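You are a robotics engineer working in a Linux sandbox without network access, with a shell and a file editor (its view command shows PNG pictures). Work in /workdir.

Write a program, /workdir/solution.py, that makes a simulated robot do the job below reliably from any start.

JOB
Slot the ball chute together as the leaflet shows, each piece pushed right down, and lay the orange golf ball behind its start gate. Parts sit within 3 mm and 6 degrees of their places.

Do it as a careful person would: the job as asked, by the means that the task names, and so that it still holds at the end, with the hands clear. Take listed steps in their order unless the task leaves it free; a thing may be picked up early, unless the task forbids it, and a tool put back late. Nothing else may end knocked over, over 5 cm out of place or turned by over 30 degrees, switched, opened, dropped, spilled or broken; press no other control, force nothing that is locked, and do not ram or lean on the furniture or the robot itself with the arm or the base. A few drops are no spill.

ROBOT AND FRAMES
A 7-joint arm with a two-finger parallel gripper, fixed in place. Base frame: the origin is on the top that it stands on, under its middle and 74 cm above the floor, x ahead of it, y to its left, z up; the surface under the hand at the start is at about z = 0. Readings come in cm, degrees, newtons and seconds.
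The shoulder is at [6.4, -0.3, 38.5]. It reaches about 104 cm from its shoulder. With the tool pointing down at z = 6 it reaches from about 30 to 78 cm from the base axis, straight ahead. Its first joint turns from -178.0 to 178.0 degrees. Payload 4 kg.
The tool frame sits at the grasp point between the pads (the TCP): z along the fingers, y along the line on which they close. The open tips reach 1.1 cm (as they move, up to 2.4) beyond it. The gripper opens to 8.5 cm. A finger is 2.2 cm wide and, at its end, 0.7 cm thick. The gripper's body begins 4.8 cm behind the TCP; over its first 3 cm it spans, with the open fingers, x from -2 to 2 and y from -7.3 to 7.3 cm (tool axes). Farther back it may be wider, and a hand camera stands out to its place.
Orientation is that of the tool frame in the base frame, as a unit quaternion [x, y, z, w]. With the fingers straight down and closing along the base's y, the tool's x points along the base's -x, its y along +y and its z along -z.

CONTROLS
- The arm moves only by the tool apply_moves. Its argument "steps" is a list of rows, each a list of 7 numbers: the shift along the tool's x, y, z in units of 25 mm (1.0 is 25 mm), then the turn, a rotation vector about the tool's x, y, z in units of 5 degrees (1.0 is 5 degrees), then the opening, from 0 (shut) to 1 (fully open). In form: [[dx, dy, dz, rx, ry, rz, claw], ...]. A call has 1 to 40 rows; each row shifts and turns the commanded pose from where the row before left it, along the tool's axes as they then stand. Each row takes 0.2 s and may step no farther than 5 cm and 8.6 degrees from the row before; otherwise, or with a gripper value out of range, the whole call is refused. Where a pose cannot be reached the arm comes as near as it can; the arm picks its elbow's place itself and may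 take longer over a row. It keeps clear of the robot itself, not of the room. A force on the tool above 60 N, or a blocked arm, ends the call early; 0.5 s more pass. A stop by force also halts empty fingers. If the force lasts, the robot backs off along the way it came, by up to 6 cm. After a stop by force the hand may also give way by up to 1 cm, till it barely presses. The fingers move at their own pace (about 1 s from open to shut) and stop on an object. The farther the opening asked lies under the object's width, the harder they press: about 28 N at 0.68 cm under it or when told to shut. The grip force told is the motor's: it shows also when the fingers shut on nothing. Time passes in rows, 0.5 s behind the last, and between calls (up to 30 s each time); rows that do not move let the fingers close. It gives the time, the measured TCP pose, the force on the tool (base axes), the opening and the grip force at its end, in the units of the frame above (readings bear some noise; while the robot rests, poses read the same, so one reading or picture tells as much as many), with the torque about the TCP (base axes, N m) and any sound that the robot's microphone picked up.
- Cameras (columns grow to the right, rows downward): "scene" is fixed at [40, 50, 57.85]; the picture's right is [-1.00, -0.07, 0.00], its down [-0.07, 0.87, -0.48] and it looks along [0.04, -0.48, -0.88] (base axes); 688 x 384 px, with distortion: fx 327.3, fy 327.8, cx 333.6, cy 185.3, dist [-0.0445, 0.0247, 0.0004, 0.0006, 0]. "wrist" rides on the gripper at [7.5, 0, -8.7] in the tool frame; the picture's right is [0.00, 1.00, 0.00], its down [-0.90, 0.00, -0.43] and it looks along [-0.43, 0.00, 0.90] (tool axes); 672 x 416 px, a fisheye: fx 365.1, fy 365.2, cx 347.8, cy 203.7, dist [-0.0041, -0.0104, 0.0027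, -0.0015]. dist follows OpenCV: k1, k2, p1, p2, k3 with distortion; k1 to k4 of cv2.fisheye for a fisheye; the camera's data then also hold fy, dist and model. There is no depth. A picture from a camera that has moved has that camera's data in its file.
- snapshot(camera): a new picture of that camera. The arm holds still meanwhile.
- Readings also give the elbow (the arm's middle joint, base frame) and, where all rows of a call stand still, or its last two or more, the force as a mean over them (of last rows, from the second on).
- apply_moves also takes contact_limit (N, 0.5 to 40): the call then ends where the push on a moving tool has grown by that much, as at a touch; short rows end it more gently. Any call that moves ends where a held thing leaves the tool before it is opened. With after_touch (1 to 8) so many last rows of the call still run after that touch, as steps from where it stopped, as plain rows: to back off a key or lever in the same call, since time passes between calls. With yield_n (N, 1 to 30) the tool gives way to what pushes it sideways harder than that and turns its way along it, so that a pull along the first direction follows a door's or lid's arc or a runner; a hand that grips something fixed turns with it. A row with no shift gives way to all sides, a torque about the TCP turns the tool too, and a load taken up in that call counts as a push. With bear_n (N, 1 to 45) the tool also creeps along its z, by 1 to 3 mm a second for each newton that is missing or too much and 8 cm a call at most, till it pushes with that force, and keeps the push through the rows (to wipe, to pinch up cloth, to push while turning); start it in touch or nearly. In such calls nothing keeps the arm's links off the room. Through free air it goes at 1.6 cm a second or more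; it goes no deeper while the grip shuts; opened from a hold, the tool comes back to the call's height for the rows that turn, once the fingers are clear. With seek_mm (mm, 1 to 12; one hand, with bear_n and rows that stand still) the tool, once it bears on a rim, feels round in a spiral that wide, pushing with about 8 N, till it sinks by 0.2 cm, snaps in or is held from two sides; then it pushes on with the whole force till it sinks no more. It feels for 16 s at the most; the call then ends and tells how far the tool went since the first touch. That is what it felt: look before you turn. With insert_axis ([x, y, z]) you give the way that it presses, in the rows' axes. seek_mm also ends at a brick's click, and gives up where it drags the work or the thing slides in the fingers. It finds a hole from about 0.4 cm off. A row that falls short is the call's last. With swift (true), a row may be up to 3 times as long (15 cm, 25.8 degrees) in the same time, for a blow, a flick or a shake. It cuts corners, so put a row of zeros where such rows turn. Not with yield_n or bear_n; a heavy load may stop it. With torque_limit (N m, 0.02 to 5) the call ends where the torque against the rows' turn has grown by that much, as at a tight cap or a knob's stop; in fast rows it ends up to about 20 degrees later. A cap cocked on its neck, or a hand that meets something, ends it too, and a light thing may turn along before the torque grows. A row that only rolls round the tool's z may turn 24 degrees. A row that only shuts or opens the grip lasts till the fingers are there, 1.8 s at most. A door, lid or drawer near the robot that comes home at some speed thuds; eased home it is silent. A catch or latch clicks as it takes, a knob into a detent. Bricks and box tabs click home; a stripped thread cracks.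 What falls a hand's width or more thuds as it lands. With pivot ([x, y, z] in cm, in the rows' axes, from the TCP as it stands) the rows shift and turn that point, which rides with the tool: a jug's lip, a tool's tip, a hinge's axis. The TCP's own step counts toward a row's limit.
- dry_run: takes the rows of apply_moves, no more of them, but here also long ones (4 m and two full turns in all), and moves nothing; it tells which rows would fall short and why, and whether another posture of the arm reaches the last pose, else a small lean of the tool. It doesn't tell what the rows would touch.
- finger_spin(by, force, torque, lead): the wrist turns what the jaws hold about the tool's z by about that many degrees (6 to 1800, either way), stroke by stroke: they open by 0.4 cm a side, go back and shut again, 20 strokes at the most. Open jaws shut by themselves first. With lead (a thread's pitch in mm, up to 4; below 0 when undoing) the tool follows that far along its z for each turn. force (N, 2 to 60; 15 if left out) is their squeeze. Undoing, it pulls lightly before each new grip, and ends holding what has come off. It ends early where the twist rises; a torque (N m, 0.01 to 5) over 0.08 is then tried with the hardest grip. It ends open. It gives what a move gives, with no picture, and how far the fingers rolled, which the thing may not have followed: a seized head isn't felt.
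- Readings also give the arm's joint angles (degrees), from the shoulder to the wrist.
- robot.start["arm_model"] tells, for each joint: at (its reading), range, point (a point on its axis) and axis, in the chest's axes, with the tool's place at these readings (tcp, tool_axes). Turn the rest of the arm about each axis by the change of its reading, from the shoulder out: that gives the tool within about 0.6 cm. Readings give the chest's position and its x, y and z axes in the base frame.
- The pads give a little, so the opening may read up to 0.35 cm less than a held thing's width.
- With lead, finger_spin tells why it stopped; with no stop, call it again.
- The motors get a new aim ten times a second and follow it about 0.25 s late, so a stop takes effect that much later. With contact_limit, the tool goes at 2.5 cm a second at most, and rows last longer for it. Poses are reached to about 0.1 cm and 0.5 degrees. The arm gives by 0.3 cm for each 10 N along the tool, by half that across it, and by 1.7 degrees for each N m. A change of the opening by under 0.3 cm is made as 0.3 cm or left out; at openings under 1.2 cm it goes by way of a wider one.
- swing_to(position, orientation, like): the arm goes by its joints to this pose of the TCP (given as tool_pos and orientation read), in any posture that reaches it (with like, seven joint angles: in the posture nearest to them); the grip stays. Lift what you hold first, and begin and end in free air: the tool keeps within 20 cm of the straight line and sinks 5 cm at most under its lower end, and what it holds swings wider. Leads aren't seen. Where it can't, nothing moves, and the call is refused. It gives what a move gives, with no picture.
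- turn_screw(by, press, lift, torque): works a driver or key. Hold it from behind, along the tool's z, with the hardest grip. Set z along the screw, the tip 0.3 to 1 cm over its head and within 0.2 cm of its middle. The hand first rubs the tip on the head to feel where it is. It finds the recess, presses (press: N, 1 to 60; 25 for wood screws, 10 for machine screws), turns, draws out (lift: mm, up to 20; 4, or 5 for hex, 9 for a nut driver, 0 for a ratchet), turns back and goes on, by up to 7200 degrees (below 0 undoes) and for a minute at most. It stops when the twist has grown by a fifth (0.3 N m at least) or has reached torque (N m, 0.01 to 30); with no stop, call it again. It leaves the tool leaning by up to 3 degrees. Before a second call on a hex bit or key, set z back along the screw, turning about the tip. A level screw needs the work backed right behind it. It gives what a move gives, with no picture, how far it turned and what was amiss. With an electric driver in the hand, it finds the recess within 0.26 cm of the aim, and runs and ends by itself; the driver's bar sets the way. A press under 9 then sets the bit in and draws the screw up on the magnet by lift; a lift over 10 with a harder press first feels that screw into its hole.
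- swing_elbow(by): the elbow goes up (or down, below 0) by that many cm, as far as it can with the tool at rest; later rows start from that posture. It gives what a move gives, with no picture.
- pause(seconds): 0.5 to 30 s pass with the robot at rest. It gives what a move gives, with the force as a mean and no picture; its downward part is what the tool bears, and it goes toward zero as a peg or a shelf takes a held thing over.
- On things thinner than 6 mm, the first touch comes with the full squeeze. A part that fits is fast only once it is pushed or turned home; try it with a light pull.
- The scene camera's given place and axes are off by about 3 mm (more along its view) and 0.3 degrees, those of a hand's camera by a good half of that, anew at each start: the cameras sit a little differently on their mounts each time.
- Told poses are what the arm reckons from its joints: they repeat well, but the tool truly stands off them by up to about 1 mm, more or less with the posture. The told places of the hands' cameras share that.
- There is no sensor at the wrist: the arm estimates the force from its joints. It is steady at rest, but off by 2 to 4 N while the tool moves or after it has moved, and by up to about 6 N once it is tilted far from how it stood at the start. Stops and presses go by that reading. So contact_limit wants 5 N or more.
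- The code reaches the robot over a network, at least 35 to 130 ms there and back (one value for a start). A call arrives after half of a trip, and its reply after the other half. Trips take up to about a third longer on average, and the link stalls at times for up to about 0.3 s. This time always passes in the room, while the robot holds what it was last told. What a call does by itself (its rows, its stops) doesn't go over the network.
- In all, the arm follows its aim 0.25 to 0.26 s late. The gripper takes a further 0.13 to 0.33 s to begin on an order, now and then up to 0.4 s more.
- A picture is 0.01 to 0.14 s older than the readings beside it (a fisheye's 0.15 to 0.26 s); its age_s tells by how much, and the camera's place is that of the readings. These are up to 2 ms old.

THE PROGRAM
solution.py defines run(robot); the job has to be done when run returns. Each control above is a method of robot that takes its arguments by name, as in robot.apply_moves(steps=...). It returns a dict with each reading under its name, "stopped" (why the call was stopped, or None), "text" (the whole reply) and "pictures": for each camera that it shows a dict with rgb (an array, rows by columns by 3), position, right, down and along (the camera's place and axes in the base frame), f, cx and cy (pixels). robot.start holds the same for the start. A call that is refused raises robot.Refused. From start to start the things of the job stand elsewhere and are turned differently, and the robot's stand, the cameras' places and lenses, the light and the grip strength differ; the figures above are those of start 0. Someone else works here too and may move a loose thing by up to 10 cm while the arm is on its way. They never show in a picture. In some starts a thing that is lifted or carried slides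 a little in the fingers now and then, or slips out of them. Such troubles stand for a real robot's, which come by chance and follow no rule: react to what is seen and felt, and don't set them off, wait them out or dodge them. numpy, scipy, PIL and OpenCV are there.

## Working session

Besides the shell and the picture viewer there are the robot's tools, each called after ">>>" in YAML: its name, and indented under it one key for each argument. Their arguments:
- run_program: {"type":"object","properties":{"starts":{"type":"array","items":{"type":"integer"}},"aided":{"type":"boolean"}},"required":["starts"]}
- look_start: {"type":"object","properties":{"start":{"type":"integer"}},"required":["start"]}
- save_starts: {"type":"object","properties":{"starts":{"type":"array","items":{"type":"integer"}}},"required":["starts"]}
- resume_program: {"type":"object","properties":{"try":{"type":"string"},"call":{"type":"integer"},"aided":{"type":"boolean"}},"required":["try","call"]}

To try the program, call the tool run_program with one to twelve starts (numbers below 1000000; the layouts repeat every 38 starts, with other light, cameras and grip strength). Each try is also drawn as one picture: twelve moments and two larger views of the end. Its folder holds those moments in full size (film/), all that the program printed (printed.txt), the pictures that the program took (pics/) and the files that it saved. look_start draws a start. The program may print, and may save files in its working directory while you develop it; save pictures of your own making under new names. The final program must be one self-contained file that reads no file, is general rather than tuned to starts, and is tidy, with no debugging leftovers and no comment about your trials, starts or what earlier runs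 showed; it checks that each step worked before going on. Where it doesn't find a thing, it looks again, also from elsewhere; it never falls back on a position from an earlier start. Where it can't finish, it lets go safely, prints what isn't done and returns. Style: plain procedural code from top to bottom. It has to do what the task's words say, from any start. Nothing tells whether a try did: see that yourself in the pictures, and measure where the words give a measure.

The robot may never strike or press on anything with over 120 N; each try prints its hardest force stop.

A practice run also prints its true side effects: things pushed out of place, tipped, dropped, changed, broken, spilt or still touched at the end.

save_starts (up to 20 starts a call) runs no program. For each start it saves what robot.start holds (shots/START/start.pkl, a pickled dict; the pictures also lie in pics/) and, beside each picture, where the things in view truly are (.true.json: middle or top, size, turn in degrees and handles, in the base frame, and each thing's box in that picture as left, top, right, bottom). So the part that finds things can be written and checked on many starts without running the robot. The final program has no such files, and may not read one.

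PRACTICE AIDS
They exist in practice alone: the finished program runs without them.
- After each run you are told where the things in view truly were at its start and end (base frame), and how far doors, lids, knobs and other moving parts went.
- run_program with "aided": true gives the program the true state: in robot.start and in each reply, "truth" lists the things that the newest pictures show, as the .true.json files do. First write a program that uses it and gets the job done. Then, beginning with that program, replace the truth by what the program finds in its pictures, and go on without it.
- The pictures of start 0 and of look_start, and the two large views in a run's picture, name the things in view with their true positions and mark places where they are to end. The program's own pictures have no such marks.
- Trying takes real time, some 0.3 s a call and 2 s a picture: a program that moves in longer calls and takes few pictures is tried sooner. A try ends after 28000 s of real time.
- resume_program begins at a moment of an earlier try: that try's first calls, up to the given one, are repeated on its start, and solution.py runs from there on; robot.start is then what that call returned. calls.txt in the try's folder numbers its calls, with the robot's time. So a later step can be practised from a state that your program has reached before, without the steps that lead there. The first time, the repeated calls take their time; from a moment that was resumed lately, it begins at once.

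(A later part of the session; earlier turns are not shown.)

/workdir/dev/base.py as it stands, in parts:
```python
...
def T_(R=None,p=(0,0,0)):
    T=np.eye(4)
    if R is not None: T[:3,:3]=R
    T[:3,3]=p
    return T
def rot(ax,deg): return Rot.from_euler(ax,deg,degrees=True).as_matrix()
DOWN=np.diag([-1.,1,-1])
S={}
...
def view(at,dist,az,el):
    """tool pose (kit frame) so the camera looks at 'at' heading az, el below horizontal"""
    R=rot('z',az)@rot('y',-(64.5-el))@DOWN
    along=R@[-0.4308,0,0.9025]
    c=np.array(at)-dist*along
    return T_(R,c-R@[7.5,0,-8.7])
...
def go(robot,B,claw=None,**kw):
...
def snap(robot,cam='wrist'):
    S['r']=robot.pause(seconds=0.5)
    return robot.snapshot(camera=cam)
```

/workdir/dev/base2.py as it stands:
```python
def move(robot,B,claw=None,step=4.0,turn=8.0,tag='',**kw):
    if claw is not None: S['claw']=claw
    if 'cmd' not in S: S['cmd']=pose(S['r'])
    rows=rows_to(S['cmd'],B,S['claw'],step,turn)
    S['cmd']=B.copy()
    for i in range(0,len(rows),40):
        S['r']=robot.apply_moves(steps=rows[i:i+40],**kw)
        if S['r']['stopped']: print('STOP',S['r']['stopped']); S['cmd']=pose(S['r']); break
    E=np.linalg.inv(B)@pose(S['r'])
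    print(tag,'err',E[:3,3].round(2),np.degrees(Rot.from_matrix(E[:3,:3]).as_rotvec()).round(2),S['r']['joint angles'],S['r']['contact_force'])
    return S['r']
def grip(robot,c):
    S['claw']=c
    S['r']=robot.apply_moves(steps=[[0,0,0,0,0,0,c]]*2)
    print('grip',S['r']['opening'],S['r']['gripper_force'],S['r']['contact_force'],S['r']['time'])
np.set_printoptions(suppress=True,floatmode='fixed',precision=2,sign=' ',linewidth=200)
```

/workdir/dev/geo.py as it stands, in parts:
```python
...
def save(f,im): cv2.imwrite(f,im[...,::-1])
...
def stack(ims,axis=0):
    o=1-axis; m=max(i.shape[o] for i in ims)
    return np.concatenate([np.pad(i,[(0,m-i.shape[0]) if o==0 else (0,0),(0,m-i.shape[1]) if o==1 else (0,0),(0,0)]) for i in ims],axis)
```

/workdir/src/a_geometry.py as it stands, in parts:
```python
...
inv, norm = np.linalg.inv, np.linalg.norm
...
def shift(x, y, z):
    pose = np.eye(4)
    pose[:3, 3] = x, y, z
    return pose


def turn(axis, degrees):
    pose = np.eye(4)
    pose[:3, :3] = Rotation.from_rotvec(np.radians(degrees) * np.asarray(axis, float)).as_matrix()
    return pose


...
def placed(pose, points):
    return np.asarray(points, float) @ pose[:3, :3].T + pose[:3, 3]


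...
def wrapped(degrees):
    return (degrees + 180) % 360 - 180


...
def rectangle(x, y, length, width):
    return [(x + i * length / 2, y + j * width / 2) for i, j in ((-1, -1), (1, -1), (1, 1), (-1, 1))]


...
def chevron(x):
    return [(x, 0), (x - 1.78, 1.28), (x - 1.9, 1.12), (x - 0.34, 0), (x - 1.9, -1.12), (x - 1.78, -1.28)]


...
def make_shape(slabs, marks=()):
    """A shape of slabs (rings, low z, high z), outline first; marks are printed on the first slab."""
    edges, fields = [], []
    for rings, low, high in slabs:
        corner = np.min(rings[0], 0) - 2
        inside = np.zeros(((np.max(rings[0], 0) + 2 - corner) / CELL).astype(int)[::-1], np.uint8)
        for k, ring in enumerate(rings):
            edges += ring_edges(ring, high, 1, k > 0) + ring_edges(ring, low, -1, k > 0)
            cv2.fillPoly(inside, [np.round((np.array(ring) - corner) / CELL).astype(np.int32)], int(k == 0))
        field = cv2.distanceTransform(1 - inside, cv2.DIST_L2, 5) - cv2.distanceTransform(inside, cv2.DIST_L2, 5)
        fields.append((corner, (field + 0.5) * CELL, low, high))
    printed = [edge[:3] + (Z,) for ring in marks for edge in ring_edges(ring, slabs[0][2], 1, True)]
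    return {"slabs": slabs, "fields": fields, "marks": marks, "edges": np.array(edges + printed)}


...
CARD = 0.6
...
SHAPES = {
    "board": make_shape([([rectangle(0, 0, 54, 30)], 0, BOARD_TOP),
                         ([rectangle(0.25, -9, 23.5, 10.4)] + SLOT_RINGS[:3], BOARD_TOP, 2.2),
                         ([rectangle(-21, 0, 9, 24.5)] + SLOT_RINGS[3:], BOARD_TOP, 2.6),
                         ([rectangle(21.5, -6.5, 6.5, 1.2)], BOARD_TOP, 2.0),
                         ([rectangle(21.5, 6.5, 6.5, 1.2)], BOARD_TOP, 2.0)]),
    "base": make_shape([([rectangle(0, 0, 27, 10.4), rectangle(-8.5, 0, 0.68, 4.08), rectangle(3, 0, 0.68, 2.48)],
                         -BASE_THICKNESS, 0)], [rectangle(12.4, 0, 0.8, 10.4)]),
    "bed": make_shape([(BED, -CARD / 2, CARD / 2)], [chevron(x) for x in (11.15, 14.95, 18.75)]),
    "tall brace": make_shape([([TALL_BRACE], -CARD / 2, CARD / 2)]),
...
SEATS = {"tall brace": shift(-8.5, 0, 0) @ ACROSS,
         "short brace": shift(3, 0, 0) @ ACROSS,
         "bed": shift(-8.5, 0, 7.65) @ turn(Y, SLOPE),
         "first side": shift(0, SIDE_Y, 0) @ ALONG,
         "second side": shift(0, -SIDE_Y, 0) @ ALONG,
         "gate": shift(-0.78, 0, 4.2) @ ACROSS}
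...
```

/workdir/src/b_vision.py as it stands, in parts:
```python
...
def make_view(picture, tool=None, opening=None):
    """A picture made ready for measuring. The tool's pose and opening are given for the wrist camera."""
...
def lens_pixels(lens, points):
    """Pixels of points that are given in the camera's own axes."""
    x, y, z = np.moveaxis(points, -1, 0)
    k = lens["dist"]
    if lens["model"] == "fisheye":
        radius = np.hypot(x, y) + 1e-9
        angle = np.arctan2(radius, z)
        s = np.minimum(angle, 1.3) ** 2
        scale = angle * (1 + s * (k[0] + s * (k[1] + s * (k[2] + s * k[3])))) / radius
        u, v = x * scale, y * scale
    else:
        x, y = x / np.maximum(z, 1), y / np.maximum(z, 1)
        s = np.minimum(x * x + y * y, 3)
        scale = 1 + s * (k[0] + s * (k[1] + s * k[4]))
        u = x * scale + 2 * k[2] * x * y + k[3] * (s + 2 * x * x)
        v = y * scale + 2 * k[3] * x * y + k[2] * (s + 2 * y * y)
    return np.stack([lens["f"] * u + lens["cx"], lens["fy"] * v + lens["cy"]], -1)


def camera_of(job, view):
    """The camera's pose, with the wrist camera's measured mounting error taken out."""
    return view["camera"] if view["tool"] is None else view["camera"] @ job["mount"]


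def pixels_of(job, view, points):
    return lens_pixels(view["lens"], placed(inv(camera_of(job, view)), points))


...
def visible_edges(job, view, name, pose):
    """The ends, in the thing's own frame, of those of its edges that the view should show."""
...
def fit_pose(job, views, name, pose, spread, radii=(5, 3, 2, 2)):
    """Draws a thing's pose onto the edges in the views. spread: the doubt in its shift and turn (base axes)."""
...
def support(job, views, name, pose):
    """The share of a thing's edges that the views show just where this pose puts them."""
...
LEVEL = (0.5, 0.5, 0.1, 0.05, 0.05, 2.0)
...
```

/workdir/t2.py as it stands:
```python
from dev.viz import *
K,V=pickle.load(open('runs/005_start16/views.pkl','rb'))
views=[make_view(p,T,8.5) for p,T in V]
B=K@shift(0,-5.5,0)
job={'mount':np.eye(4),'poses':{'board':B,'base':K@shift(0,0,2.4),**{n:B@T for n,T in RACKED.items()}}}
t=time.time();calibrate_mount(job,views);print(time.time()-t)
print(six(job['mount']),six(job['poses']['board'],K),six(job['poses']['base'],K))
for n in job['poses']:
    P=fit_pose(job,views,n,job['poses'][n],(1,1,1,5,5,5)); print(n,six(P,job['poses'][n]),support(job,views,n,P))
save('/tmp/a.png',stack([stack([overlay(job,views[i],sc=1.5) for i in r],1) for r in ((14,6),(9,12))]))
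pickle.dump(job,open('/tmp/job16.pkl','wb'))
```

View /tmp/a.png

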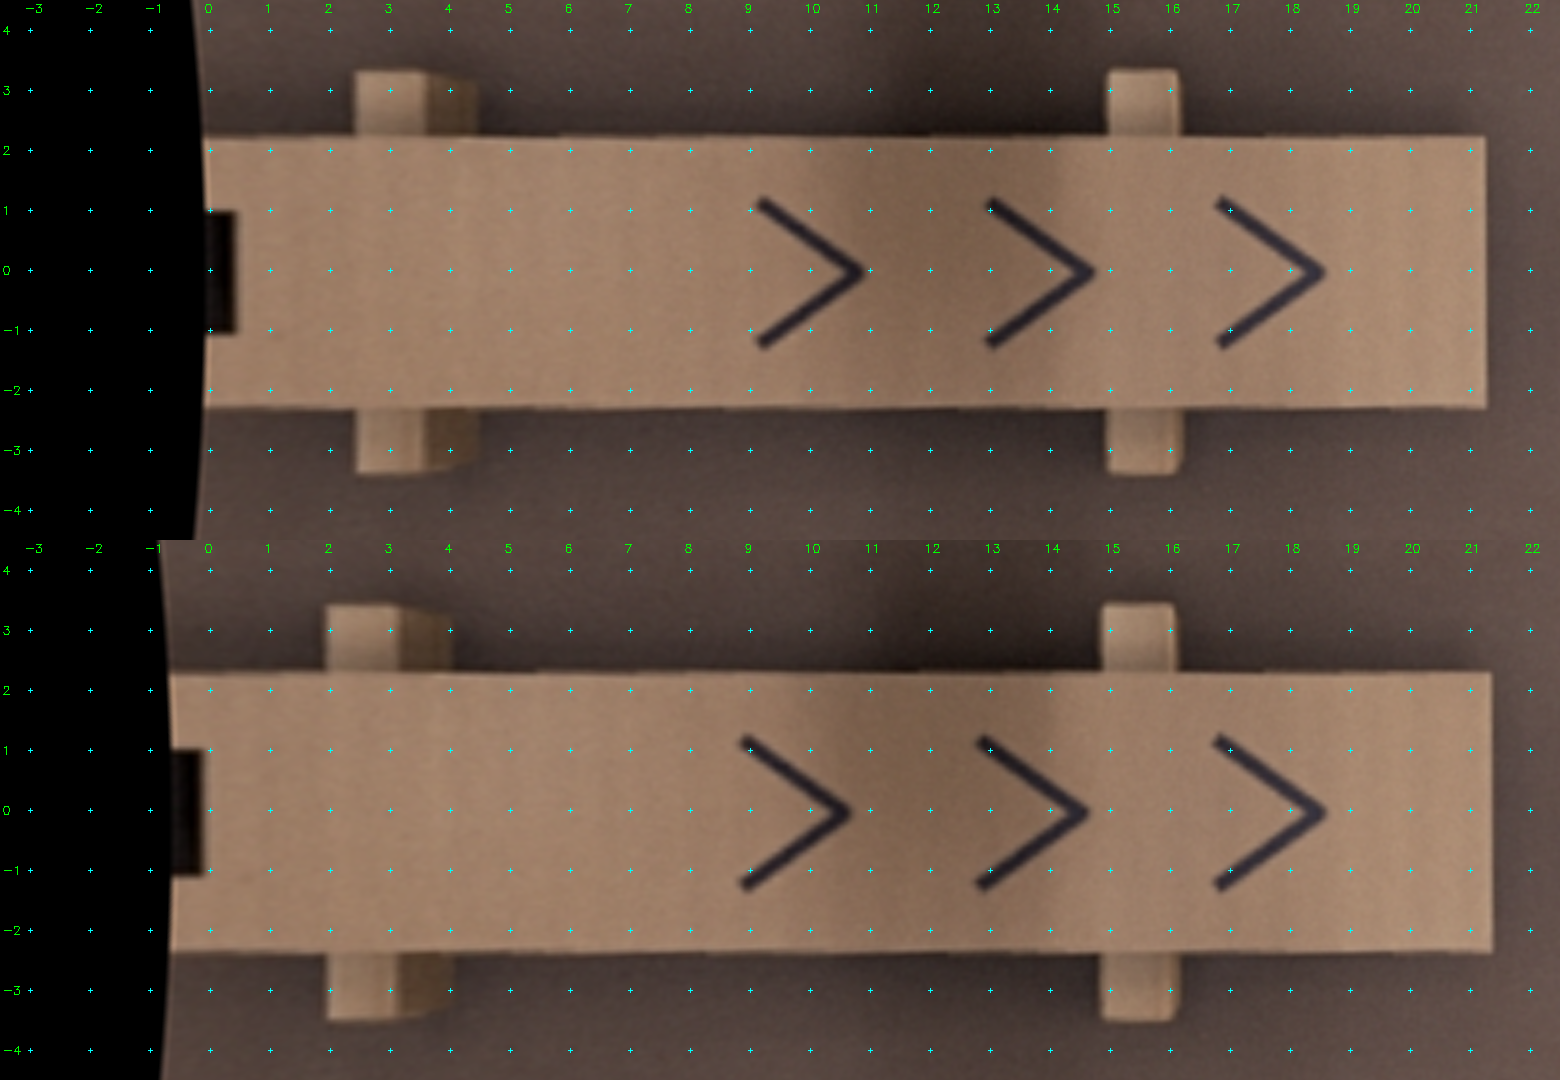

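```bash
cd /workdir && python - <<'EOF'
s=open('src/a_geometry.py').read()
s=s.replace("return [(x, 0), (x - 1.78, 1.28), (x - 1.9, 1.12), (x - 0.34, 0), (x - 1.9, -1.12), (x - 1.78, -1.28)]","return [(x + 0.21, 0), (x - 1.52, 1.3), (x - 1.68, 1.1), (x - 0.21, 0), (x - 1.68, -1.1), (x - 1.52, -1.3)]")
s=s.replace("(11.15, 14.95, 18.75)","(10.8, 14.63, 18.47)")
s=s.replace("rectangle(0.25, -9, 23.5, 10.4)","rectangle(0, -9, 24, 10.4)").replace("rectangle(-21, 0, 9, 24.5)","rectangle(-21, 0, 10, 25)").replace("rectangle(21.5, -6.5, 6.5, 1.2)","rectangle(21.5, -6, 7, 1.2)").replace("rectangle(21.5, 6.5, 6.5, 1.2)","rectangle(21.5, 7, 7, 1.2)")
open('src/a_geometry.py','w').write(s)
EOF
python t2.py
python - <<'EOF'
import pickle,numpy as np
np.set_printoptions(suppress=True,precision=2)
for n in range(38):
    s=pickle.load(open(f'/workdir/shots/{n}/start.pkl','rb'))
    print(n,s['tool_pos'],s['joint angles'],s['elbow'])
print(s['arm_model'])
EOF
cat dev/base.py dev/base2.py > solution.py; cat >> solution.py <<'EOF'
import time
def run(robot):
    S['r']=robot.start; S['claw']=1
    for rows in ([[0,0,-5,0,0,0,1]],[[-8,0,-4,0,0,0,1],[-20,0,0,0,0,0,1],[20,0,0,0,0,0,1]],[[0,0,0,0,0,-30,1]],[[0,0,0,0,0,50,1]]):
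        t=time.time();r=robot.dry_run(steps=rows); print(r,time.time()-t)
EOF
```

```text
1.0380966663360596
[ 0.02  0.10  0.33 -0.05 -0.08 -0.18] [ 0.10 -5.58 -0.13 -0.13  0.02  0.07] [ 0.11 -0.09  2.32  0.03 -0.02  0.04]
board [ 0.00  0.00  0.00 -0.07  0.01  0.00] 0.9518486672398968
base [-0.00 -0.00 -0.00  0.11 -0.02 -0.00] 0.9990557129367328
tall brace [ 0.07 -0.05 -0.15  0.52  0.13  0.04] 0.8450946643717728
short brace [ 0.07 -0.06 -0.15  1.85  0.08  0.30] 0.6925566343042071
bed [ 0.04  0.08  0.00  0.62 -0.08 -0.01] 0.8841269841269841
first side [ 0.05 -0.11 -0.08  0.04  0.08  0.01] 0.9166666666666666
second side [ 0.08 -0.09  0.03 -1.22  0.62  0.12] 0.8807339449541285
gate [ 0.05 -0.13 -0.04 -0.20  0.02 -0.04] 0.8411552346570397
0 [28.23, 39.82, 32.47] [56.1, 24.5, -6.6, 91.0, 3.0, 64.7, 116.5] [16.1, 14.1, 76.79]
1 [30.72, 44.83, 31.44] [60.1, 31.7, -1.4, 80.5, 0.8, 67.8, 118.4] [17.49, 18.9, 74.32]
2 [46.95, 9.41, 27.31] [-22.0, 33.8, -52.7, 101.9, 30.8, 60.0, 138.0] [26.98, -9.4, 73.71]
3 [33.01, 32.03, 35.03] [45.7, 18.3, -5.4, 95.2, 1.8, 66.5, 128.5] [15.6, 9.0, 78.51]
4 [32.09, 29.15, 35.62] [42.6, 14.5, -6.8, 99.4, 1.9, 66.2, 130.1] [14.1, 6.69, 79.21]
5 [29.14, 31.31, 28.93] [47.5, 19.1, -7.5, 106.9, 3.0, 54.3, 123.4] [15.61, 9.71, 78.3]
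6 [53.88, 7.31, 33.96] [-22.7, 37.5, -55.3, 82.6, 31.1, 75.9, 145.5] [28.91, -10.48, 72.2]
7 [54.04, 6.09, 28.63] [-26.9, 44.5, -61.6, 88.1, 40.4, 71.8, 139.3] [31.49, -13.89, 68.9]
8 [6.94, 44.77, 33.24] [84.6, 22.9, -5.9, 91.9, 2.7, 65.3, 88.9] [8.11, 16.21, 77.31]
9 [15.09, 46.47, 27.52] [74.4, 29.7, -6.6, 92.5, 3.9, 57.9, 97.7] [12.11, 19.89, 75.11]
10 [9.03, 50.25, 33.0] [82.9, 30.1, -5.7, 80.6, 3.1, 69.5, 91.1] [9.11, 20.81, 74.92]
11 [41.06, 28.03, 34.48] [27.9, 23.1, -15.2, 89.9, 6.3, 67.8, 135.9] [20.72, 7.19, 77.21]
12 [4.96, 45.73, 26.59] [85.1, 28.8, -8.8, 96.3, 5.1, 55.3, 84.2] [8.2, 20.1, 75.39]
13 [21.48, 37.36, 30.15] [63.6, 19.7, -4.9, 103.3, 1.9, 57.1, 110.7] [12.72, 12.39, 78.1]
14 [47.6, 21.78, 35.54] [5.8, 28.3, -34.2, 84.1, 16.2, 72.6, 138.4] [25.6, 1.32, 75.71]
15 [40.72, 15.96, 26.12] [-2.9, 25.2, -37.2, 110.2, 19.4, 50.9, 135.9] [23.5, -1.61, 76.68]
16 [46.11, 28.79, 35.5] [27.9, 28.1, -12.2, 79.7, 6.1, 72.8, 139.5] [23.68, 8.79, 75.69]
17 [30.3, 40.35, 35.35] [55.3, 24.7, -5.3, 84.8, 2.4, 70.6, 119.1] [16.4, 14.11, 76.68]
18 [44.2, 18.83, 34.48] [-2.2, 24.5, -40.8, 93.6, 17.0, 68.2, 137.7] [23.0, -1.31, 76.9]
19 [18.58, 51.04, 25.38] [72.8, 37.3, -5.4, 82.8, 3.8, 60.1, 101.1] [14.0, 24.19, 72.0]
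20 [32.02, 32.27, 35.21] [45.9, 17.7, -6.6, 95.8, 2.2, 66.6, 126.9] [15.21, 8.78, 78.61]
21 [-8.14, 36.75, 26.71] [90.3, 23.9, -27.6, 107.8, 13.8, 51.5, 55.4] [6.51, 16.79, 77.09]
22 [37.64, 39.22, 29.62] [44.1, 32.4, -11.2, 83.8, 6.6, 64.4, 123.8] [22.5, 15.21, 74.09]
23 [50.79, 20.73, 31.48] [3.5, 33.9, -35.2, 83.7, 20.2, 68.7, 138.5] [29.09, 0.8, 73.59]
24 [46.82, 27.66, 34.84] [21.6, 29.2, -20.2, 80.5, 10.4, 72.0, 137.3] [25.11, 6.9, 75.29]
25 [49.6, -22.12, 31.19] [-9.5, 30.3, 27.8, 86.6, -14.8, 66.8, -140.2] [27.11, -4.12, 74.68]
26 [48.14, 26.03, 34.54] [17.3, 30.1, -23.4, 80.2, 12.1, 72.1, 138.4] [26.09, 5.61, 75.0]
27 [-5.92, 45.63, 33.48] [96.7, 26.2, -11.8, 86.7, 5.6, 67.6, 70.6] [4.41, 18.39, 76.31]
28 [17.7, 41.59, 35.58] [71.6, 19.6, -3.5, 92.1, 1.3, 68.3, 104.6] [10.99, 13.21, 78.1]
29 [53.67, 8.52, 24.69] [-17.9, 41.8, -47.2, 91.4, 33.6, 61.9, 141.7] [32.1, -9.19, 70.09]
30 [54.22, -4.24, 26.32] [23.6, 37.2, 46.6, 92.6, -29.2, 63.1, -149.1] [29.92, 9.68, 71.69]
31 [24.8, 49.52, 27.8] [70.9, 35.9, 3.2, 80.2, -2.1, 64.0, 112.6] [14.58, 23.2, 72.48]
32 [41.51, 22.14, 28.15] [13.3, 25.2, -25.8, 102.0, 13.0, 55.7, 135.7] [23.29, 3.49, 76.7]
33 [51.18, 14.5, 31.28] [-10.3, 34.7, -46.0, 87.6, 26.1, 68.9, 139.9] [29.11, -4.9, 73.3]
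34 [26.3, 47.54, 31.22] [69.6, 32.4, 4.8, 79.8, -2.8, 68.0, 115.5] [14.39, 21.0, 74.01]
35 [41.4, 35.2, 34.29] [44.0, 28.7, -1.2, 80.2, 0.6, 71.1, 134.8] [20.9, 13.6, 75.4]
36 [38.18, 23.18, 25.6] [21.0, 24.1, -19.4, 108.3, 10.1, 49.3, 134.3] [22.1, 5.59, 77.02]
37 [-12.87, 44.25, 31.86] [96.2, 30.1, -26.4, 86.3, 14.1, 66.8, 54.9] [4.31, 20.8, 75.0]
{'at': [96.22, 30.15, -26.4, 86.26, 14.11, 66.79, 54.93], 'range': [[-175.0, 175.0], [-126.0, 126.0], [-175.0, 175.0], [2.0, 145.0], [-175.0, 175.0], [-117.0, 117.0], [-175.0, 175.0]], 'point': [[6.0, 0.0, -12.83], [6.53, 0.06, 0.0], [6.02, 10.63, 18.2], [4.34, 20.83, 36.53], [-7.22, 36.21, 28.49], [-12.83, 44.18, 24.34], [-12.85, 44.2, 7.59]], 'axis': [[0.0, 0.0, 1.0], [-0.9941, -0.1084, 0.0], [0.0545, -0.4993, -0.8647], [-0.8487, -0.4794, 0.2233], [0.5285, -0.7528, 0.3924], [-0.8182, -0.5749, -0.0009], [0.0003, -0.002, 1.0]], 'slides': [False, False, False, False, False, False, False], 'tcp': [-12.86, 44.23, -6.61], 'tool_axes': [[-1.0, -0.0004, 0.0003], [-0.0004, 1.0, 0.002], [-0.0003, 0.002, -1.0]]}
```

>>> run_program:
  starts: [21]
  aided: true

```text
start 21: the program ran to its end; ended at 0 s after 4 calls; force stops 0; side effects: none; picture: runs/011_start21/film.png
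truly, at the start (base frame, cm): tall brace middle [35.0, 47.0, 6.8], turned -180.0 degrees; short brace middle [35.0, 53.0, 3.2], turned -180.0 degrees; chute bed middle [26.0, 77.5, 2.3], turned 0.0 degrees; chute side middle [26.0, 32.5, 6.3], turned 0.0 degrees; chute side middle [26.0, 37.5, 6.3], turned 0.0 degrees; start gate middle [35.0, 59.0, 3.9], turned -180.0 degrees; orange golf ball middle [35.0, 65.0, 4.0], turned 90.0 degrees; ball chute leaflet middle [-4.6, 58.6, 13.3], turned 84.0 degrees; chute base middle [20.5, 56.0, 1.5], turned 90.0 degrees
truly, at the end (base frame, cm): tall brace middle [35.0, 47.0, 6.8], turned -180.0 degrees; short brace middle [35.0, 53.0, 3.2], turned -180.0 degrees; chute bed middle [26.0, 77.5, 2.3], turned 0.0 degrees; chute side middle [26.0, 32.5, 6.3], turned 0.0 degrees; chute side middle [26.0, 37.5, 6.3], turned 0.0 degrees; start gate middle [35.0, 59.0, 3.9], turned -180.0 degrees; orange golf ball middle [35.0, 65.0, 4.0], turned 90.0 degrees; ball chute leaflet middle [-4.6, 58.6, 13.3], turned 84.0 degrees; chute base middle [20.5, 56.0, 1.5], turned 90.0 degrees
: [26.0, 77.5, 2.3], 'size': [23.7, 4.5, 0.6], 'yaw': 0.0, 'tilt': 0, 'foot_top_z': [2.0, 2.6]}, {'name': 'chute side', 'centre': [26.0, 32.5, 6.3], 'size': [22.5, 0.6, 10.6], 'yaw': 0.0, 'tilt': 0, 'foot_top_z': [1.0, 11.6]}, {'name': 'chute side', 'centre': [26.0, 37.5, 6.3], 'size': [22.5, 0.6, 10.6], 'yaw': 0.0, 'tilt': 0, 'foot_top_z': [1.0, 11.6]}, {'name': 'start gate', 'centre': [35.0, 59.0, 3.9], 'size': [9.2, 0.6, 5.8], 'yaw': -180.0, 'tilt': 0, 'foot_top_z': [1.0, 6.8]}, {'name': 'orange golf ball', 'centre': [35.0, 65.0, 4.0], 'size': [4.3, 4.3, 4.3], 'yaw': 90.0, 'tilt': 0, 'foot_top_z': [1.9, 6.2]}, {'name': 'ball chute leaflet',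 'centre': [-4.6, 58.6, 13.3], 'size': [42.0, 19.3, 26.5], 'yaw': 84.0, 'tilt': 0, 'foot_top_z': [0.0, 26.5]}, {'name': 'chute base', 'centre': [20.5, 56.0, 1.5], 'size': [27.0, 10.4, 1.8], 'yaw': 90.0, 'tilt': 0, 'foot_top_z': [0.6, 2.4]}], 'pictures': {}} 0.13501381874084473
{'stopped': None, 'text': "would fall short: row 1 (row 1: the arm would meet the robot's body; short by 0.0 cm and 19.0 degrees; another posture of the arm reaches the last pose)", 'would fall short': "row 1 (row 1: the arm would meet the robot's body; short by 0.0 cm and 19.0 degrees; another posture of the arm reaches the last pose)", 'truth': [{'name': 'tall brace', 'centre': [35.0, 47.0, 6.8], 'size': [9.2, 0.6, 11.5], 'yaw': -180.0, 'tilt': 0, 'foot_top_z': [1.1, 12.6]}, {'name': 'short brace', 'centre': [35.0, 53.0, 3.2], 'size': [9.2, 0.6, 4.1], 'yaw': -180.0, 'tilt': 0, 'foot_top_z': [1.1, 5.2]}, {'name': 'chute bed', 'centre': [26.0, 77.5, 2.3], 'size': [23.7, 4.5, 0.6], 'yaw': 0.0, 'tilt': 0, 'foot_top_z': [2.0, 2.6]}, {'name': 'chute side', 'centre': [26.0, 32.5, 6.3], 'size': [22.5, 0.6, 10.6], 'yaw': 0.0, 'tilt': 0, 'foot_top_z': [1.0, 11.6]}, {'name': 'chute side', 'centre': [26.0, 37.5, 6.3], 'size': [22.5, 0.6, 10.6], 'yaw': 0.0, 'tilt': 0, 'foot_top_z': [1.0, 11.6]}, {'name': 'start gate', 'centre': [35.0, 59.0, 3.9], 'size': [9.2, 0.6, 5.8], 'yaw': -180.0, 'tilt': 0, 'foot_top_z': [1.0, 6.8]}, {'name': 'orange golf ball', 'centre': [35.0, 65.0, 4.0], 'size': [4.3, 4.3, 4.3], 'yaw': 90.0, 'tilt': 0, 'foot_top_z': [1.9, 6.2]}, {'name': 'ball chute leaflet', 'centre': [-4.6, 58.6, 13.3], 'size': [42.0, 19.3, 26.5], 'yaw': 84.0, 'tilt': 0, 'foot_top_z': [0.0, 26.5]}, {'name': 'chute base', 'centre': [20.5, 56.0, 1.5], 'size': [27.0, 10.4, 1.8], 'yaw': 90.0, 'tilt': 0, 'foot_top_z': [0.6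, 2.4]}], 'pictures': {}} 1.3072075843811035
```

View /workdir/runs/010_start21/film.png

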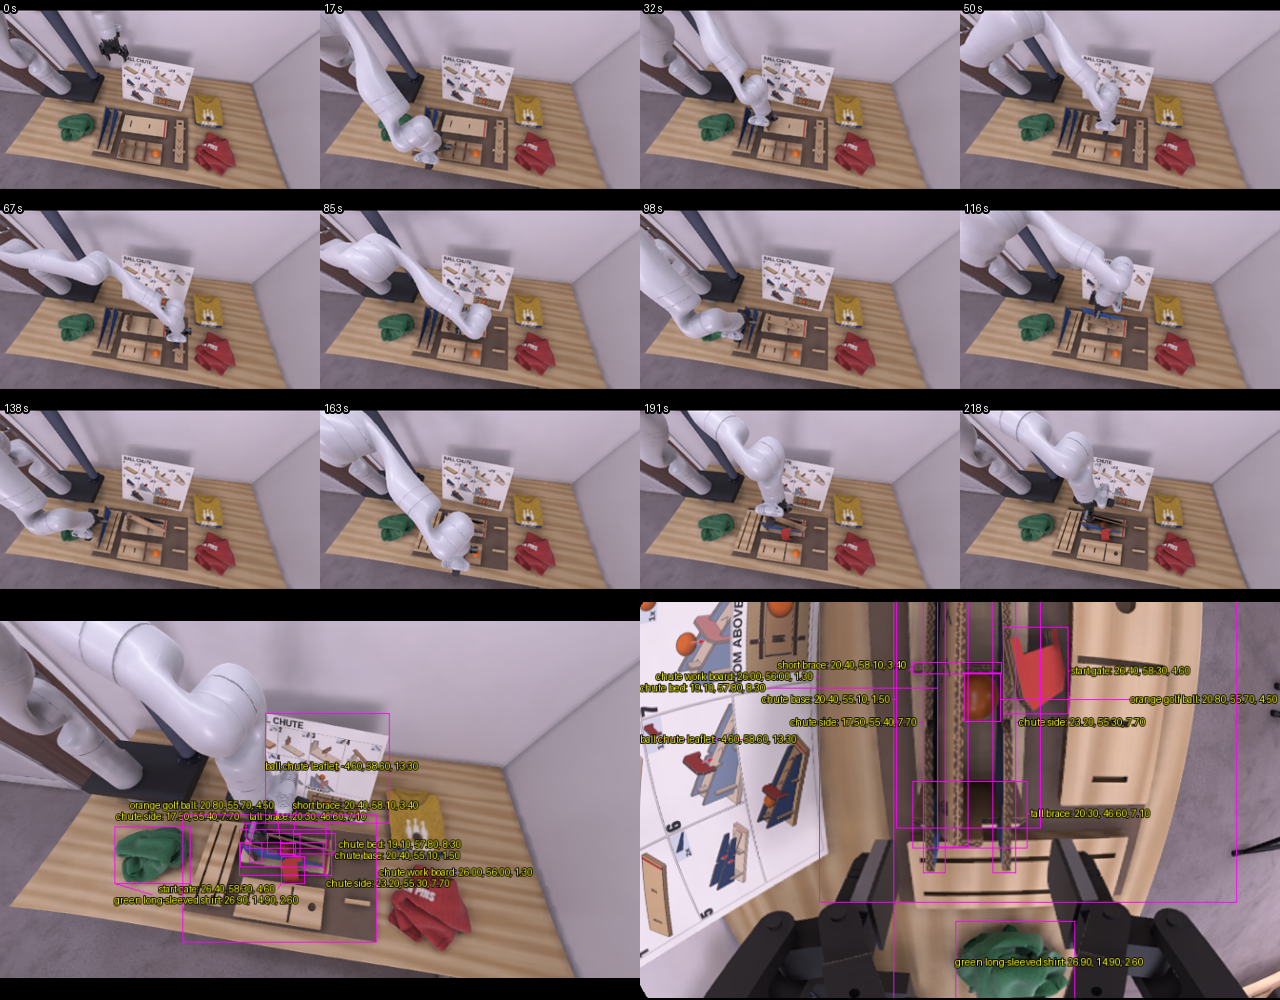

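```bash
cd /workdir && sed "s/'truth.*'pictures'//" runs/011_start21/printed.txt; python - <<'EOF'
from dev.viz import *
D=pickle.load(open('runs/006_start1/views.pkl','rb'))
print(type(D),len(D),len(D[1]),[len(v) for v in D[1]][:3])
V=D[1]
print([v[0]['model'] for v in V])
ims=[v[0]['rgb'] for v in V if v[0]['model']=='fisheye']
print(len(ims))
save('/tmp/a.png',stack([stack([ims[3*i+k][:,190:510] for i in range(len(ims)//3)],1) for k in (1,2)]))
EOF
```

```text
{'stopped': None, 'text': 'every row is in reach', 'every row is in reach': '', : {}} 0.15536236763000488
{'stopped': None, 'text': 'every row is in reach', 'every row is in reach': '', : {}} 0.1882772445678711
{'stopped': None, 'text': 'every row is in reach', 'every row is in reach': '', : {}} 0.13501381874084473
{'stopped': None, 'text': "would fall short: row 1 (row 1: the arm would meet the robot's body; short by 0.0 cm and 19.0 degrees; another posture of the arm reaches the last pose)", 'would fall short': "row 1 (row 1: the arm would meet the robot's body; short by 0.0 cm and 19.0 degrees; another posture of the arm reaches the last pose)", : {}} 1.3072075843811035
<class 'tuple'> 2 16 [2, 2, 2]
['fisheye', 'fisheye', 'fisheye', 'radial', 'fisheye', 'fisheye', 'fisheye', 'radial', 'fisheye', 'fisheye', 'fisheye', 'radial', 'fisheye', 'fisheye', 'fisheye', 'radial']
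12
```

View /tmp/a.png

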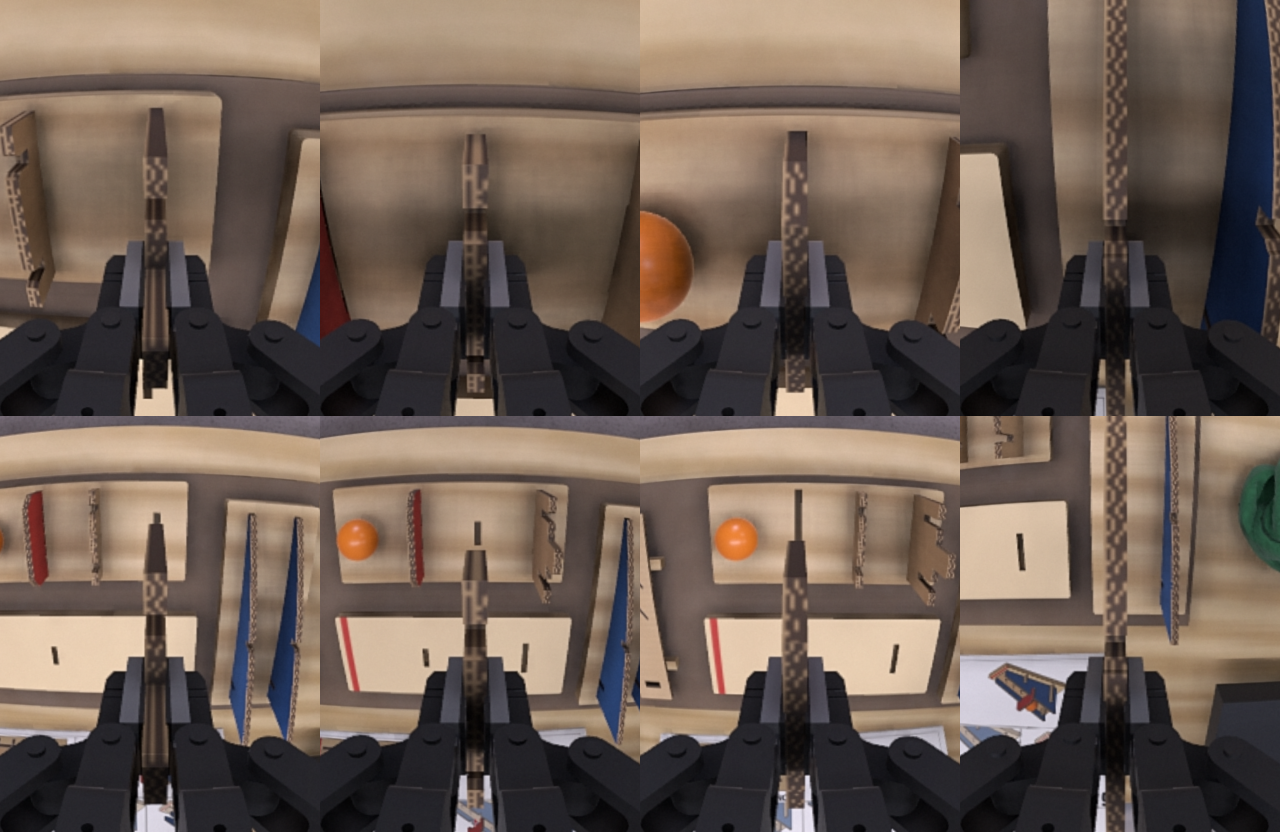

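```bash
cd /workdir && head -20 runs/010_start21/printed.txt; head -8 runs/010_start21/calls.txt | cut -c1-400; cat dev/slips.py; python dev/slips.py 2>&1 | head -60; python - <<'EOF'
import pickle
K,L=pickle.load(open('/workdir/runs/010_start21/log.pkl','rb'))
for l in L[1:3]: print(l[2]['text'])
EOF
```

```text
None  stopped in row 2: the arm was blocked (arm near the robot's body); the commanded pose is now the measured one
{'stops so far': 1, 'stopped in row 2': "the arm was blocked (arm near the robot's body); the commanded pose is now the measured one"}
{'stops so far': 1}
{'stops so far': 1}
{'stops so far': 1}
{'stops so far': 1}
{'stops so far': 1}
{'stops so far': 1}
{'stops so far': 1}
{'stops so far': 1}
{'stops so far': 1}
{'stops so far': 1}
{'stops so far': 1}
{'stops so far': 1}
{'stops so far': 1}
{'stops so far': 1}
{'stops so far': 1}
{'stops so far': 1}
{'stops so far': 1}
{'stops so far': 1}
1 0.9 s apply_moves
2 3.1 s apply_moves
3 5.2 s apply_moves
4 7.5 s apply_moves
5 8.6 s pause
6 8.6 s snapshot
7 10.9 s apply_moves
8 12.0 s pause
import sys,glob; sys.path.insert(0,'dev')
from geo import *
np.set_printoptions(suppress=True,floatmode='fixed',precision=1,linewidth=200)
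for f in sorted(glob.glob(f'runs/{sys.argv[1]}*/log.pkl')):
    K,L=pickle.load(open(f,'rb')); print(f)
    last=None
    for job,tag,r in L:
        if tag=='gripped': last=None; on=True
        if tag not in('gripped','l3','l24','over','hover'): continue
        T=T_(Rot.from_quat(r['orientation']).as_matrix(),r['tool_pos'])
        c=[t for t in r['truth'] if t['name']==job[1]]
        if not c: continue
        t=min(c,key=lambda t:np.linalg.norm(np.array(t['centre'])-T[:3,3]))
        p=app(np.linalg.inv(T),t['centre'])
        if last is None: last=p; t0=t['tilt']
        if np.linalg.norm(p-last)>0.2 or (abs(t['tilt']-t0)>1 and 'ball' not in job[1] and not('bed' in job[1] and tag in('over','l24','hover'))): print('  ',job,tag,r['time'],last,'->',p,'tilt',t0,t['tilt']); last=p; t0=t['tilt']
Traceback (most recent call last):
  File "/workdir/dev/slips.py", line 4, in <module>
    for f in sorted(glob.glob(f'runs/{sys.argv[1]}*/log.pkl')):
                                      ~~~~~~~~^^^
IndexError: list index out of range
time: 0.9
tool_pos: [-8.1, 36.7, 28.13]
orientation: [-0.001, 1.0, 0.003, -0.001]
contact_force: [1.1, 1.2, -1.0]
wrist_torque: [-0.23, 0.14, 0.12]
opening: 3.97
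gripper_force: 0.7
joint angles: [89.3, 22.5, -28.8, 106.9, 13.2, 53.6, 56.0]
elbow: [6.82, 15.79, 77.51]
joints allow a turn about the tool's z of: [0.0, -180.0]
chest position: [0.01, 0.0, 38.48]
chest axes: [[1.0, 0.0, 0.0], [0.0, 1.0, 0.0], [0.0, 0.0, 1.0]]
stops so far: 1
stopped in row 2: the arm was blocked (arm near the robot's body); the commanded pose is now the measured one
time: 3.1
tool_pos: [3.12, 40.49, 30.03]
orientation: [0.5, 0.866, -0.001, 0.002]
contact_force: [-0.1, 1.4, -1.0]
wrist_torque: [-0.15, -0.13, 0.14]
opening: 2.99
gripper_force: 0.0
joint angles: [83.5, 20.8, -13.9, 102.6, 5.9, 57.6, 20.2]
elbow: [8.19, 14.59, 77.91]
joints allow a turn about the tool's z of: [80.0, -220.0]
chest position: [0.01, 0.0, 38.48]
chest axes: [[1.0, 0.0, 0.0], [0.0, 1.0, 0.0], [0.0, 0.0, 1.0]]
stops so far: 1
```

```bash
cd /workdir && cat > src/c_search.py <<'EOF'
# ---------------------------------------------------------------- searching for shapes

RANDOM = np.random.default_rng(0)


def edge_distances(job, view):
    """For eight directions, each pixel's distance to an edge that runs that way and belongs to no known thing."""
    slopes = np.stack([cv2.Sobel(view["image"], cv2.CV_32F, *order) for order in ((1, 0), (0, 1))])
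    dx, dy = np.take_along_axis(slopes, norm(slopes, axis=0).argmax(-1)[None, ..., None], -1)[..., 0]
    edges = cv2.Canny(dx.astype(np.int16), dy.astype(np.int16), 22, 45, L2gradient=True) * view["free"]
    for name, pose in job["poses"].items():
        if name in SHAPES:
            lines = pixels_of(job, view, placed(pose, visible_edges(job, view, name, pose)))
            cv2.polylines(edges, list(np.round(lines).astype(np.int32)), False, 0, 6 if name in SEATS else 3)
    direction = np.degrees(np.arctan2(dx, -dy))
    others = [(edges == 0) | (abs(wrapped(2 * direction - 45 * k)) > 40) for k in range(8)]
    return np.array([cv2.distanceTransform(other.astype(np.uint8), cv2.DIST_L2, 3) for other in others])


def edge_scores(job, view, distances, name, poses, tolerance):
    """How well a thing's outline meets the view's edges in each of many poses; clutter counts for little."""
    edges = SHAPES[name]["edges"]
    edges = edges[edges[:, 2, 2] > 0, :2]
    ends = edges[::1 + len(edges) // 60].reshape(-1, 3).astype(np.float32)
    local = (inv(camera_of(job, view)) @ poses).astype(np.float32)
    if name in SEATS:
        from_behind = (local[:, :3, 2] * local[:, :3, 3]).sum(1) > 0
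        local[from_behind, :3, 3] -= CARD * local[from_behind, :3, 2]
    reach = 1 + tolerance * view["lens"]["f"] / np.median(norm(local[:, :3, 3], axis=1))
    nearness = np.maximum(1 - distances / reach, 0)
    nearness = np.array([near - 0.7 * cv2.blur(near, (int(6 * reach),) * 2) for near in nearness]) * view["free"]
    scores = []
    for some in np.array_split(local, 1 + len(local) // 500):
        pixels = lens_pixels(view["lens"], ends @ some[:, :3, :3].transpose(0, 2, 1) + some[:, None, :3, 3])
        along = pixels[:, 1::2] - pixels[:, ::2]
        way = np.round(np.arctan2(along[..., 1], along[..., 0]) * 8 / np.pi).astype(int) % 8
        cell = np.clip(pixels[:, ::2] + along / 2 + 0.5, 0, np.array(view["free"].shape[::-1]) - 1).astype(int)
        scores.append(nearness[way, cell[..., 1], cell[..., 0]].mean(1))
    return np.concatenate(scores)


def poses_from(steps):
    """Poses from rows of a shift and a rotation vector."""
    poses = np.tile(np.eye(4), (len(steps), 1, 1))
    poses[:, :3, :3] = Rotation.from_rotvec(np.radians(steps[:, 3:])).as_matrix()
    poses[:, :3, 3] = steps[:, :3]
    return poses


def shaken(poses, middle, spread, axes):
    """Each pose shifted and turned at random about the thing's middle; spread is along the given axes."""
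    steps = RANDOM.normal(size=(len(poses), 6)) * spread
    moves = poses_from((steps.reshape(-1, 3) @ axes[:3, :3].T).reshape(-1, 6))
    pivots = poses[:, :3, :3] @ middle + poses[:, :3, 3]
    moves[:, :3, 3] += pivots - (moves[:, :3, :3] @ pivots[..., None])[..., 0]
    return moves @ poses


def search_poses(job, views, name, guesses, spread, axes=np.eye(4)):
    """Climbs from the most promising of many guesses toward the views' edges; gives the best few poses."""
    distances = [edge_distances(job, view) for view in views]

    def rate(poses, tolerance):
        return sum(edge_scores(job, *pair, name, poses, tolerance) for pair in zip(views, distances))

    poses, scores = guesses, rate(guesses, 1.5)
    for count, size in ((600, 1.2), (400, 0.9), (200, 0.7), (100, 0.5), (60, 0.35), (30, 0.25), (12, 0.2)):
        poses = poses[np.argsort(-scores)[:count]]
        trials = shaken(np.repeat(poses, 40, 0), SHAPES[name]["middle"], size * np.array(spread), axes)
        trials[::40] = poses
        scores = rate(trials, size).reshape(-1, 40)
        poses, scores = trials[40 * np.arange(len(poses)) + scores.argmax(1)], scores.max(1)
    return poses


def best_fit(job, views, name, poses, spread):
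    """Fits each of the poses and gives the best supported one with its support."""
    fitted = [fit_pose(job, views, name, pose, spread) for pose in poses]
    supports = [support(job, views, name, pose) for pose in fitted]
    return fitted[np.argmax(supports)], max(supports)


def find_level(job, views, name, centre, radius):
    """Searches for a thing that stands level at the centre's height, within the radius round it."""
    count = int(25 * radius ** 2)
    guesses = poses_from(RANDOM.uniform(-1, 1, (count, 6)) * (radius, radius, 0, 0, 0, 180) + (*centre, 0, 0, 0))
    return best_fit(job, views, name, search_poses(job, views, name, guesses, (0.7, 0.7, 0, 0, 0, 2.5)), LEVEL)


EOF
python - <<'EOF'
s=open('/workdir/src/a_geometry.py').read()
s=s.replace('''    return {"slabs": slabs, "fields": fields, "marks": marks, "edges": np.array(edges + printed)}''','''    return {"slabs": slabs, "fields": fields, "edges": np.array(edges + printed), "middle": np.mean(edges, 0)[0]}''')
open('/workdir/src/a_geometry.py','w').write(s)
s=open('/workdir/src/b_vision.py').read()
s=s.replace('''    k = lens["dist"]\n''','''    k = [float(term) for term in lens["dist"]]\n''')
open('/workdir/src/b_vision.py','w').write(s)
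EOF
cat > t4.py <<'EOF'
from dev.viz import *
import json
for n in map(int,sys.argv[1:]):
    s=pickle.load(open(f'shots/{n}/start.pkl','rb'))
    T=shift(*s['tool_pos']);T[:3,:3]=Rotation.from_quat(s['orientation']).as_matrix()
    views=[make_view(s['pictures']['scene']),make_view(s['pictures']['wrist'],T,s['opening'])]
    tr=[t for c in('scene','wrist') for t in json.load(open(f'shots/{n}/pics/000_{c}.true.json'))['things'] if t['name']=='chute bed'][0]
    B=shift(*tr['centre'][:2],0)@turn(Z,tr['yaw']+90)@shift(-21.5,0,0)
    job={'mount':np.eye(4),'poses':{}}
    t=time.time();P,su=find_level(job,views,'board',(10,0,0),85)
    print(n,six(P,B),round(su,2),[round(support(job,[v],'board',P),2) for v in views],round(time.time()-t,1),flush=True)
EOF
export OMP_NUM_THREADS=1 OPENBLAS_NUM_THREADS=1; python t4.py $(seq 0 18) > /tmp/o1 & python t4.py $(seq 19 37) > /tmp/o2; wait; cat /tmp/o1 /tmp/o2
```

```text
0 [-0.07  0.05 -0.00 -0.03  0.03  0.06] 0.7 [np.float64(0.67), np.float64(0.73)] 2.2
1 [-0.10  0.52 -0.04 -0.02  0.03  0.02] 0.63 [np.float64(0.73), np.float64(0.53)] 2.0
2 [-0.91 -0.09  0.07  0.01 -0.01 -0.13] 0.7 [np.float64(0.72), np.float64(0.64)] 1.9
3 [ 0.07  0.01 -0.26  0.00  0.02 -0.12] 0.64 [np.float64(0.52), np.float64(0.78)] 2.1
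4 [-0.19  0.10 -0.12  0.00 -0.03  0.03] 0.7 [np.float64(0.75), np.float64(0.65)] 2.1
5 [-0.18  0.22 -0.22 -0.01 -0.03  0.01] 0.66 [np.float64(0.63), np.float64(0.71)] 1.9
6 [-0.20 -0.02 -0.17  0.02  0.01 -0.02] 0.73 [np.float64(0.73), np.float64(0.73)] 1.9
7 [-0.07 -0.11  0.07 -0.02 -0.00  0.16] 0.69 [np.float64(0.63), np.float64(0.77)] 2.0
8 [-0.05  0.03  0.03 -0.01  0.03  0.31] 0.62 [np.float64(0.5), np.float64(0.75)] 1.9
9 [ 0.04  0.05 -0.29 -0.02  0.02  0.09] 0.79 [np.float64(0.8), np.float64(0.78)] 1.9
10 [-0.03  0.12  0.07 -0.01  0.03 -0.03] 0.74 [np.float64(0.76), np.float64(0.72)] 1.9
11 [ 0.01  0.14 -0.06  0.01 -0.01  0.06] 0.81 [np.float64(0.8), np.float64(0.82)] 1.8
12 [ 0.10 -0.24 -0.33  0.03  0.01 -0.08] 0.78 [np.float64(0.8), np.float64(0.75)] 1.9
13 [-0.18  0.38 -0.13  0.01  0.02  0.05] 0.76 [np.float64(0.78), np.float64(0.73)] 1.9
14 [ 0.30 -0.07  0.05  0.02 -0.01  0.09] 0.71 [np.float64(0.77), np.float64(0.56)] 1.8
15 [-0.36 -0.01  0.15  0.01  0.01  0.12] 0.74 [np.float64(0.74), np.float64(0.75)] 1.9
16 [-0.38 -0.01 -0.19  0.00  0.00 -0.15] 0.7 [np.float64(0.79), np.float64(0.53)] 1.9
17 [ 0.58 -0.06  0.08  0.00 -0.00 -0.18] 0.56 [np.float64(0.77), np.float64(0.28)] 2.0
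18 [-0.02  0.38 -0.16  0.02  0.01  0.18] 0.69 [np.float64(0.73), np.float64(0.63)] 2.0
19 [-0.06  0.42  0.01 -0.00 -0.01  0.42] 0.66 [np.float64(0.77), np.float64(0.51)] 2.1
20 [ 0.36  0.27 -0.06 -0.01  0.01  0.20] 0.59 [np.float64(0.72), np.float64(0.42)] 2.1
21 [-0.28  0.36 -0.07  0.01  0.01 -0.37] 0.65 [np.float64(0.79), np.float64(0.42)] 2.2
22 [-0.05  0.37 -0.00  0.01 -0.00  0.43] 0.64 [np.float64(0.79), np.float64(0.45)] 2.0
23 [ 0.11 -0.47 -0.07 -0.00  0.00  0.54] 0.71 [np.float64(0.84), np.float64(0.13)] 1.8
24 [-0.27 -0.00 -0.07  0.00 -0.08 -0.13] 0.65 [np.float64(0.61), np.float64(0.7)] 2.0
25 [-0.42 -0.01 -0.01  0.01 -0.00  0.03] 0.65 [np.float64(0.72), np.float64(0.56)] 2.0
26 [-0.02  0.28  0.18  0.01 -0.01  0.00] 0.56 [np.float64(0.46), np.float64(0.66)] 1.9
27 [ 0.05  0.25 -0.09 -0.02  0.01 -0.08] 0.79 [np.float64(0.82), np.float64(0.75)] 1.9
28 [-0.33 -0.04 -0.26 -0.01  0.03 -0.16] 0.62 [np.float64(0.5), np.float64(0.78)] 1.9
29 [-0.09 -0.06  0.19 -0.00  0.01 -0.30] 0.78 [np.float64(0.76), np.float64(0.86)] 1.8
30 [-0.09 -0.25 -0.13 -0.03  0.02  0.25] 0.72 [np.float64(0.7), np.float64(0.75)] 1.9
31 [-0.12  0.18 -0.06 -0.01 -0.00  0.05] 0.73 [np.float64(0.76), np.float64(0.69)] 1.9
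32 [ 0.19  0.06 -0.31 -0.01 -0.04 -0.09] 0.54 [np.float64(0.45), np.float64(0.7)] 1.8
33 [-0.17 -0.13 -0.12 -0.01  0.01 -0.11] 0.76 [np.float64(0.81), np.float64(0.45)] 1.8
34 [-0.32  0.29 -0.29 -0.00  0.02  0.19] 0.66 [np.float64(0.77), np.float64(0.52)] 2.0
35 [-0.09 -0.12 -0.45  0.02  0.05 -0.13] 0.72 [np.float64(0.8), np.float64(0.63)] 2.0
36 [ 0.36  0.19 -0.01 -0.01  0.01 -0.21] 0.59 [np.float64(0.77), np.float64(0.33)] 2.0
37 [-0.05  0.01 -0.27  0.00 -0.00  0.02] 0.71 [np.float64(0.86), np.float64(0.51)] 2.0
```

```bash
cd /workdir && cat dev/base.py dev/base2.py > solution.py; cat >> solution.py <<'EOF'
def run(robot):
    S['r']=robot.start; S['claw']=1
    sc=robot.start['pictures']['scene']
    c=np.array(sc['position']); al=np.array(sc['along'])
    V=[]
    az=np.degrees(np.arctan2(al[1],al[0]))
    p=c+al*36-[0,0,6]
    print(c,al,p)
    for h,cl in ((az+90,1),(az,1),(az,.5),(az,0.07)):
        go(robot,T_(rot('z',h+180)@DOWN,p),cl); grip(robot,cl)
        V.append((snap(robot,'scene')['pictures']['scene'],pose(S['r']),S['r']['opening']))
    pickle.dump(V,open('views.pkl','wb'))
EOF
python - <<'EOF'
import pickle,numpy as np
np.set_printoptions(suppress=True,precision=2)
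for n in range(38):
    s=pickle.load(open(f'/workdir/shots/{n}/start.pkl','rb'))['pictures']['scene']
    if s['along'][2]>-.68: print(n,s['position'],np.array(s['along']),np.array(s['position'])+36*np.array(s['along']))
EOF
```

```text
6 [40.   50.   57.85] [ 0.35 -0.65 -0.67] [52.66 26.64 33.56]
24 [ 40.   -50.    57.85] [ 0.2   0.92 -0.35] [ 47.09 -16.98  45.37]
25 [ 22.   -50.    57.85] [-0.24  0.86 -0.45] [ 13.51 -19.08  41.48]
26 [ 40.   -65.    73.85] [ 0.69  0.59 -0.42] [ 64.75 -43.62  58.82]
```

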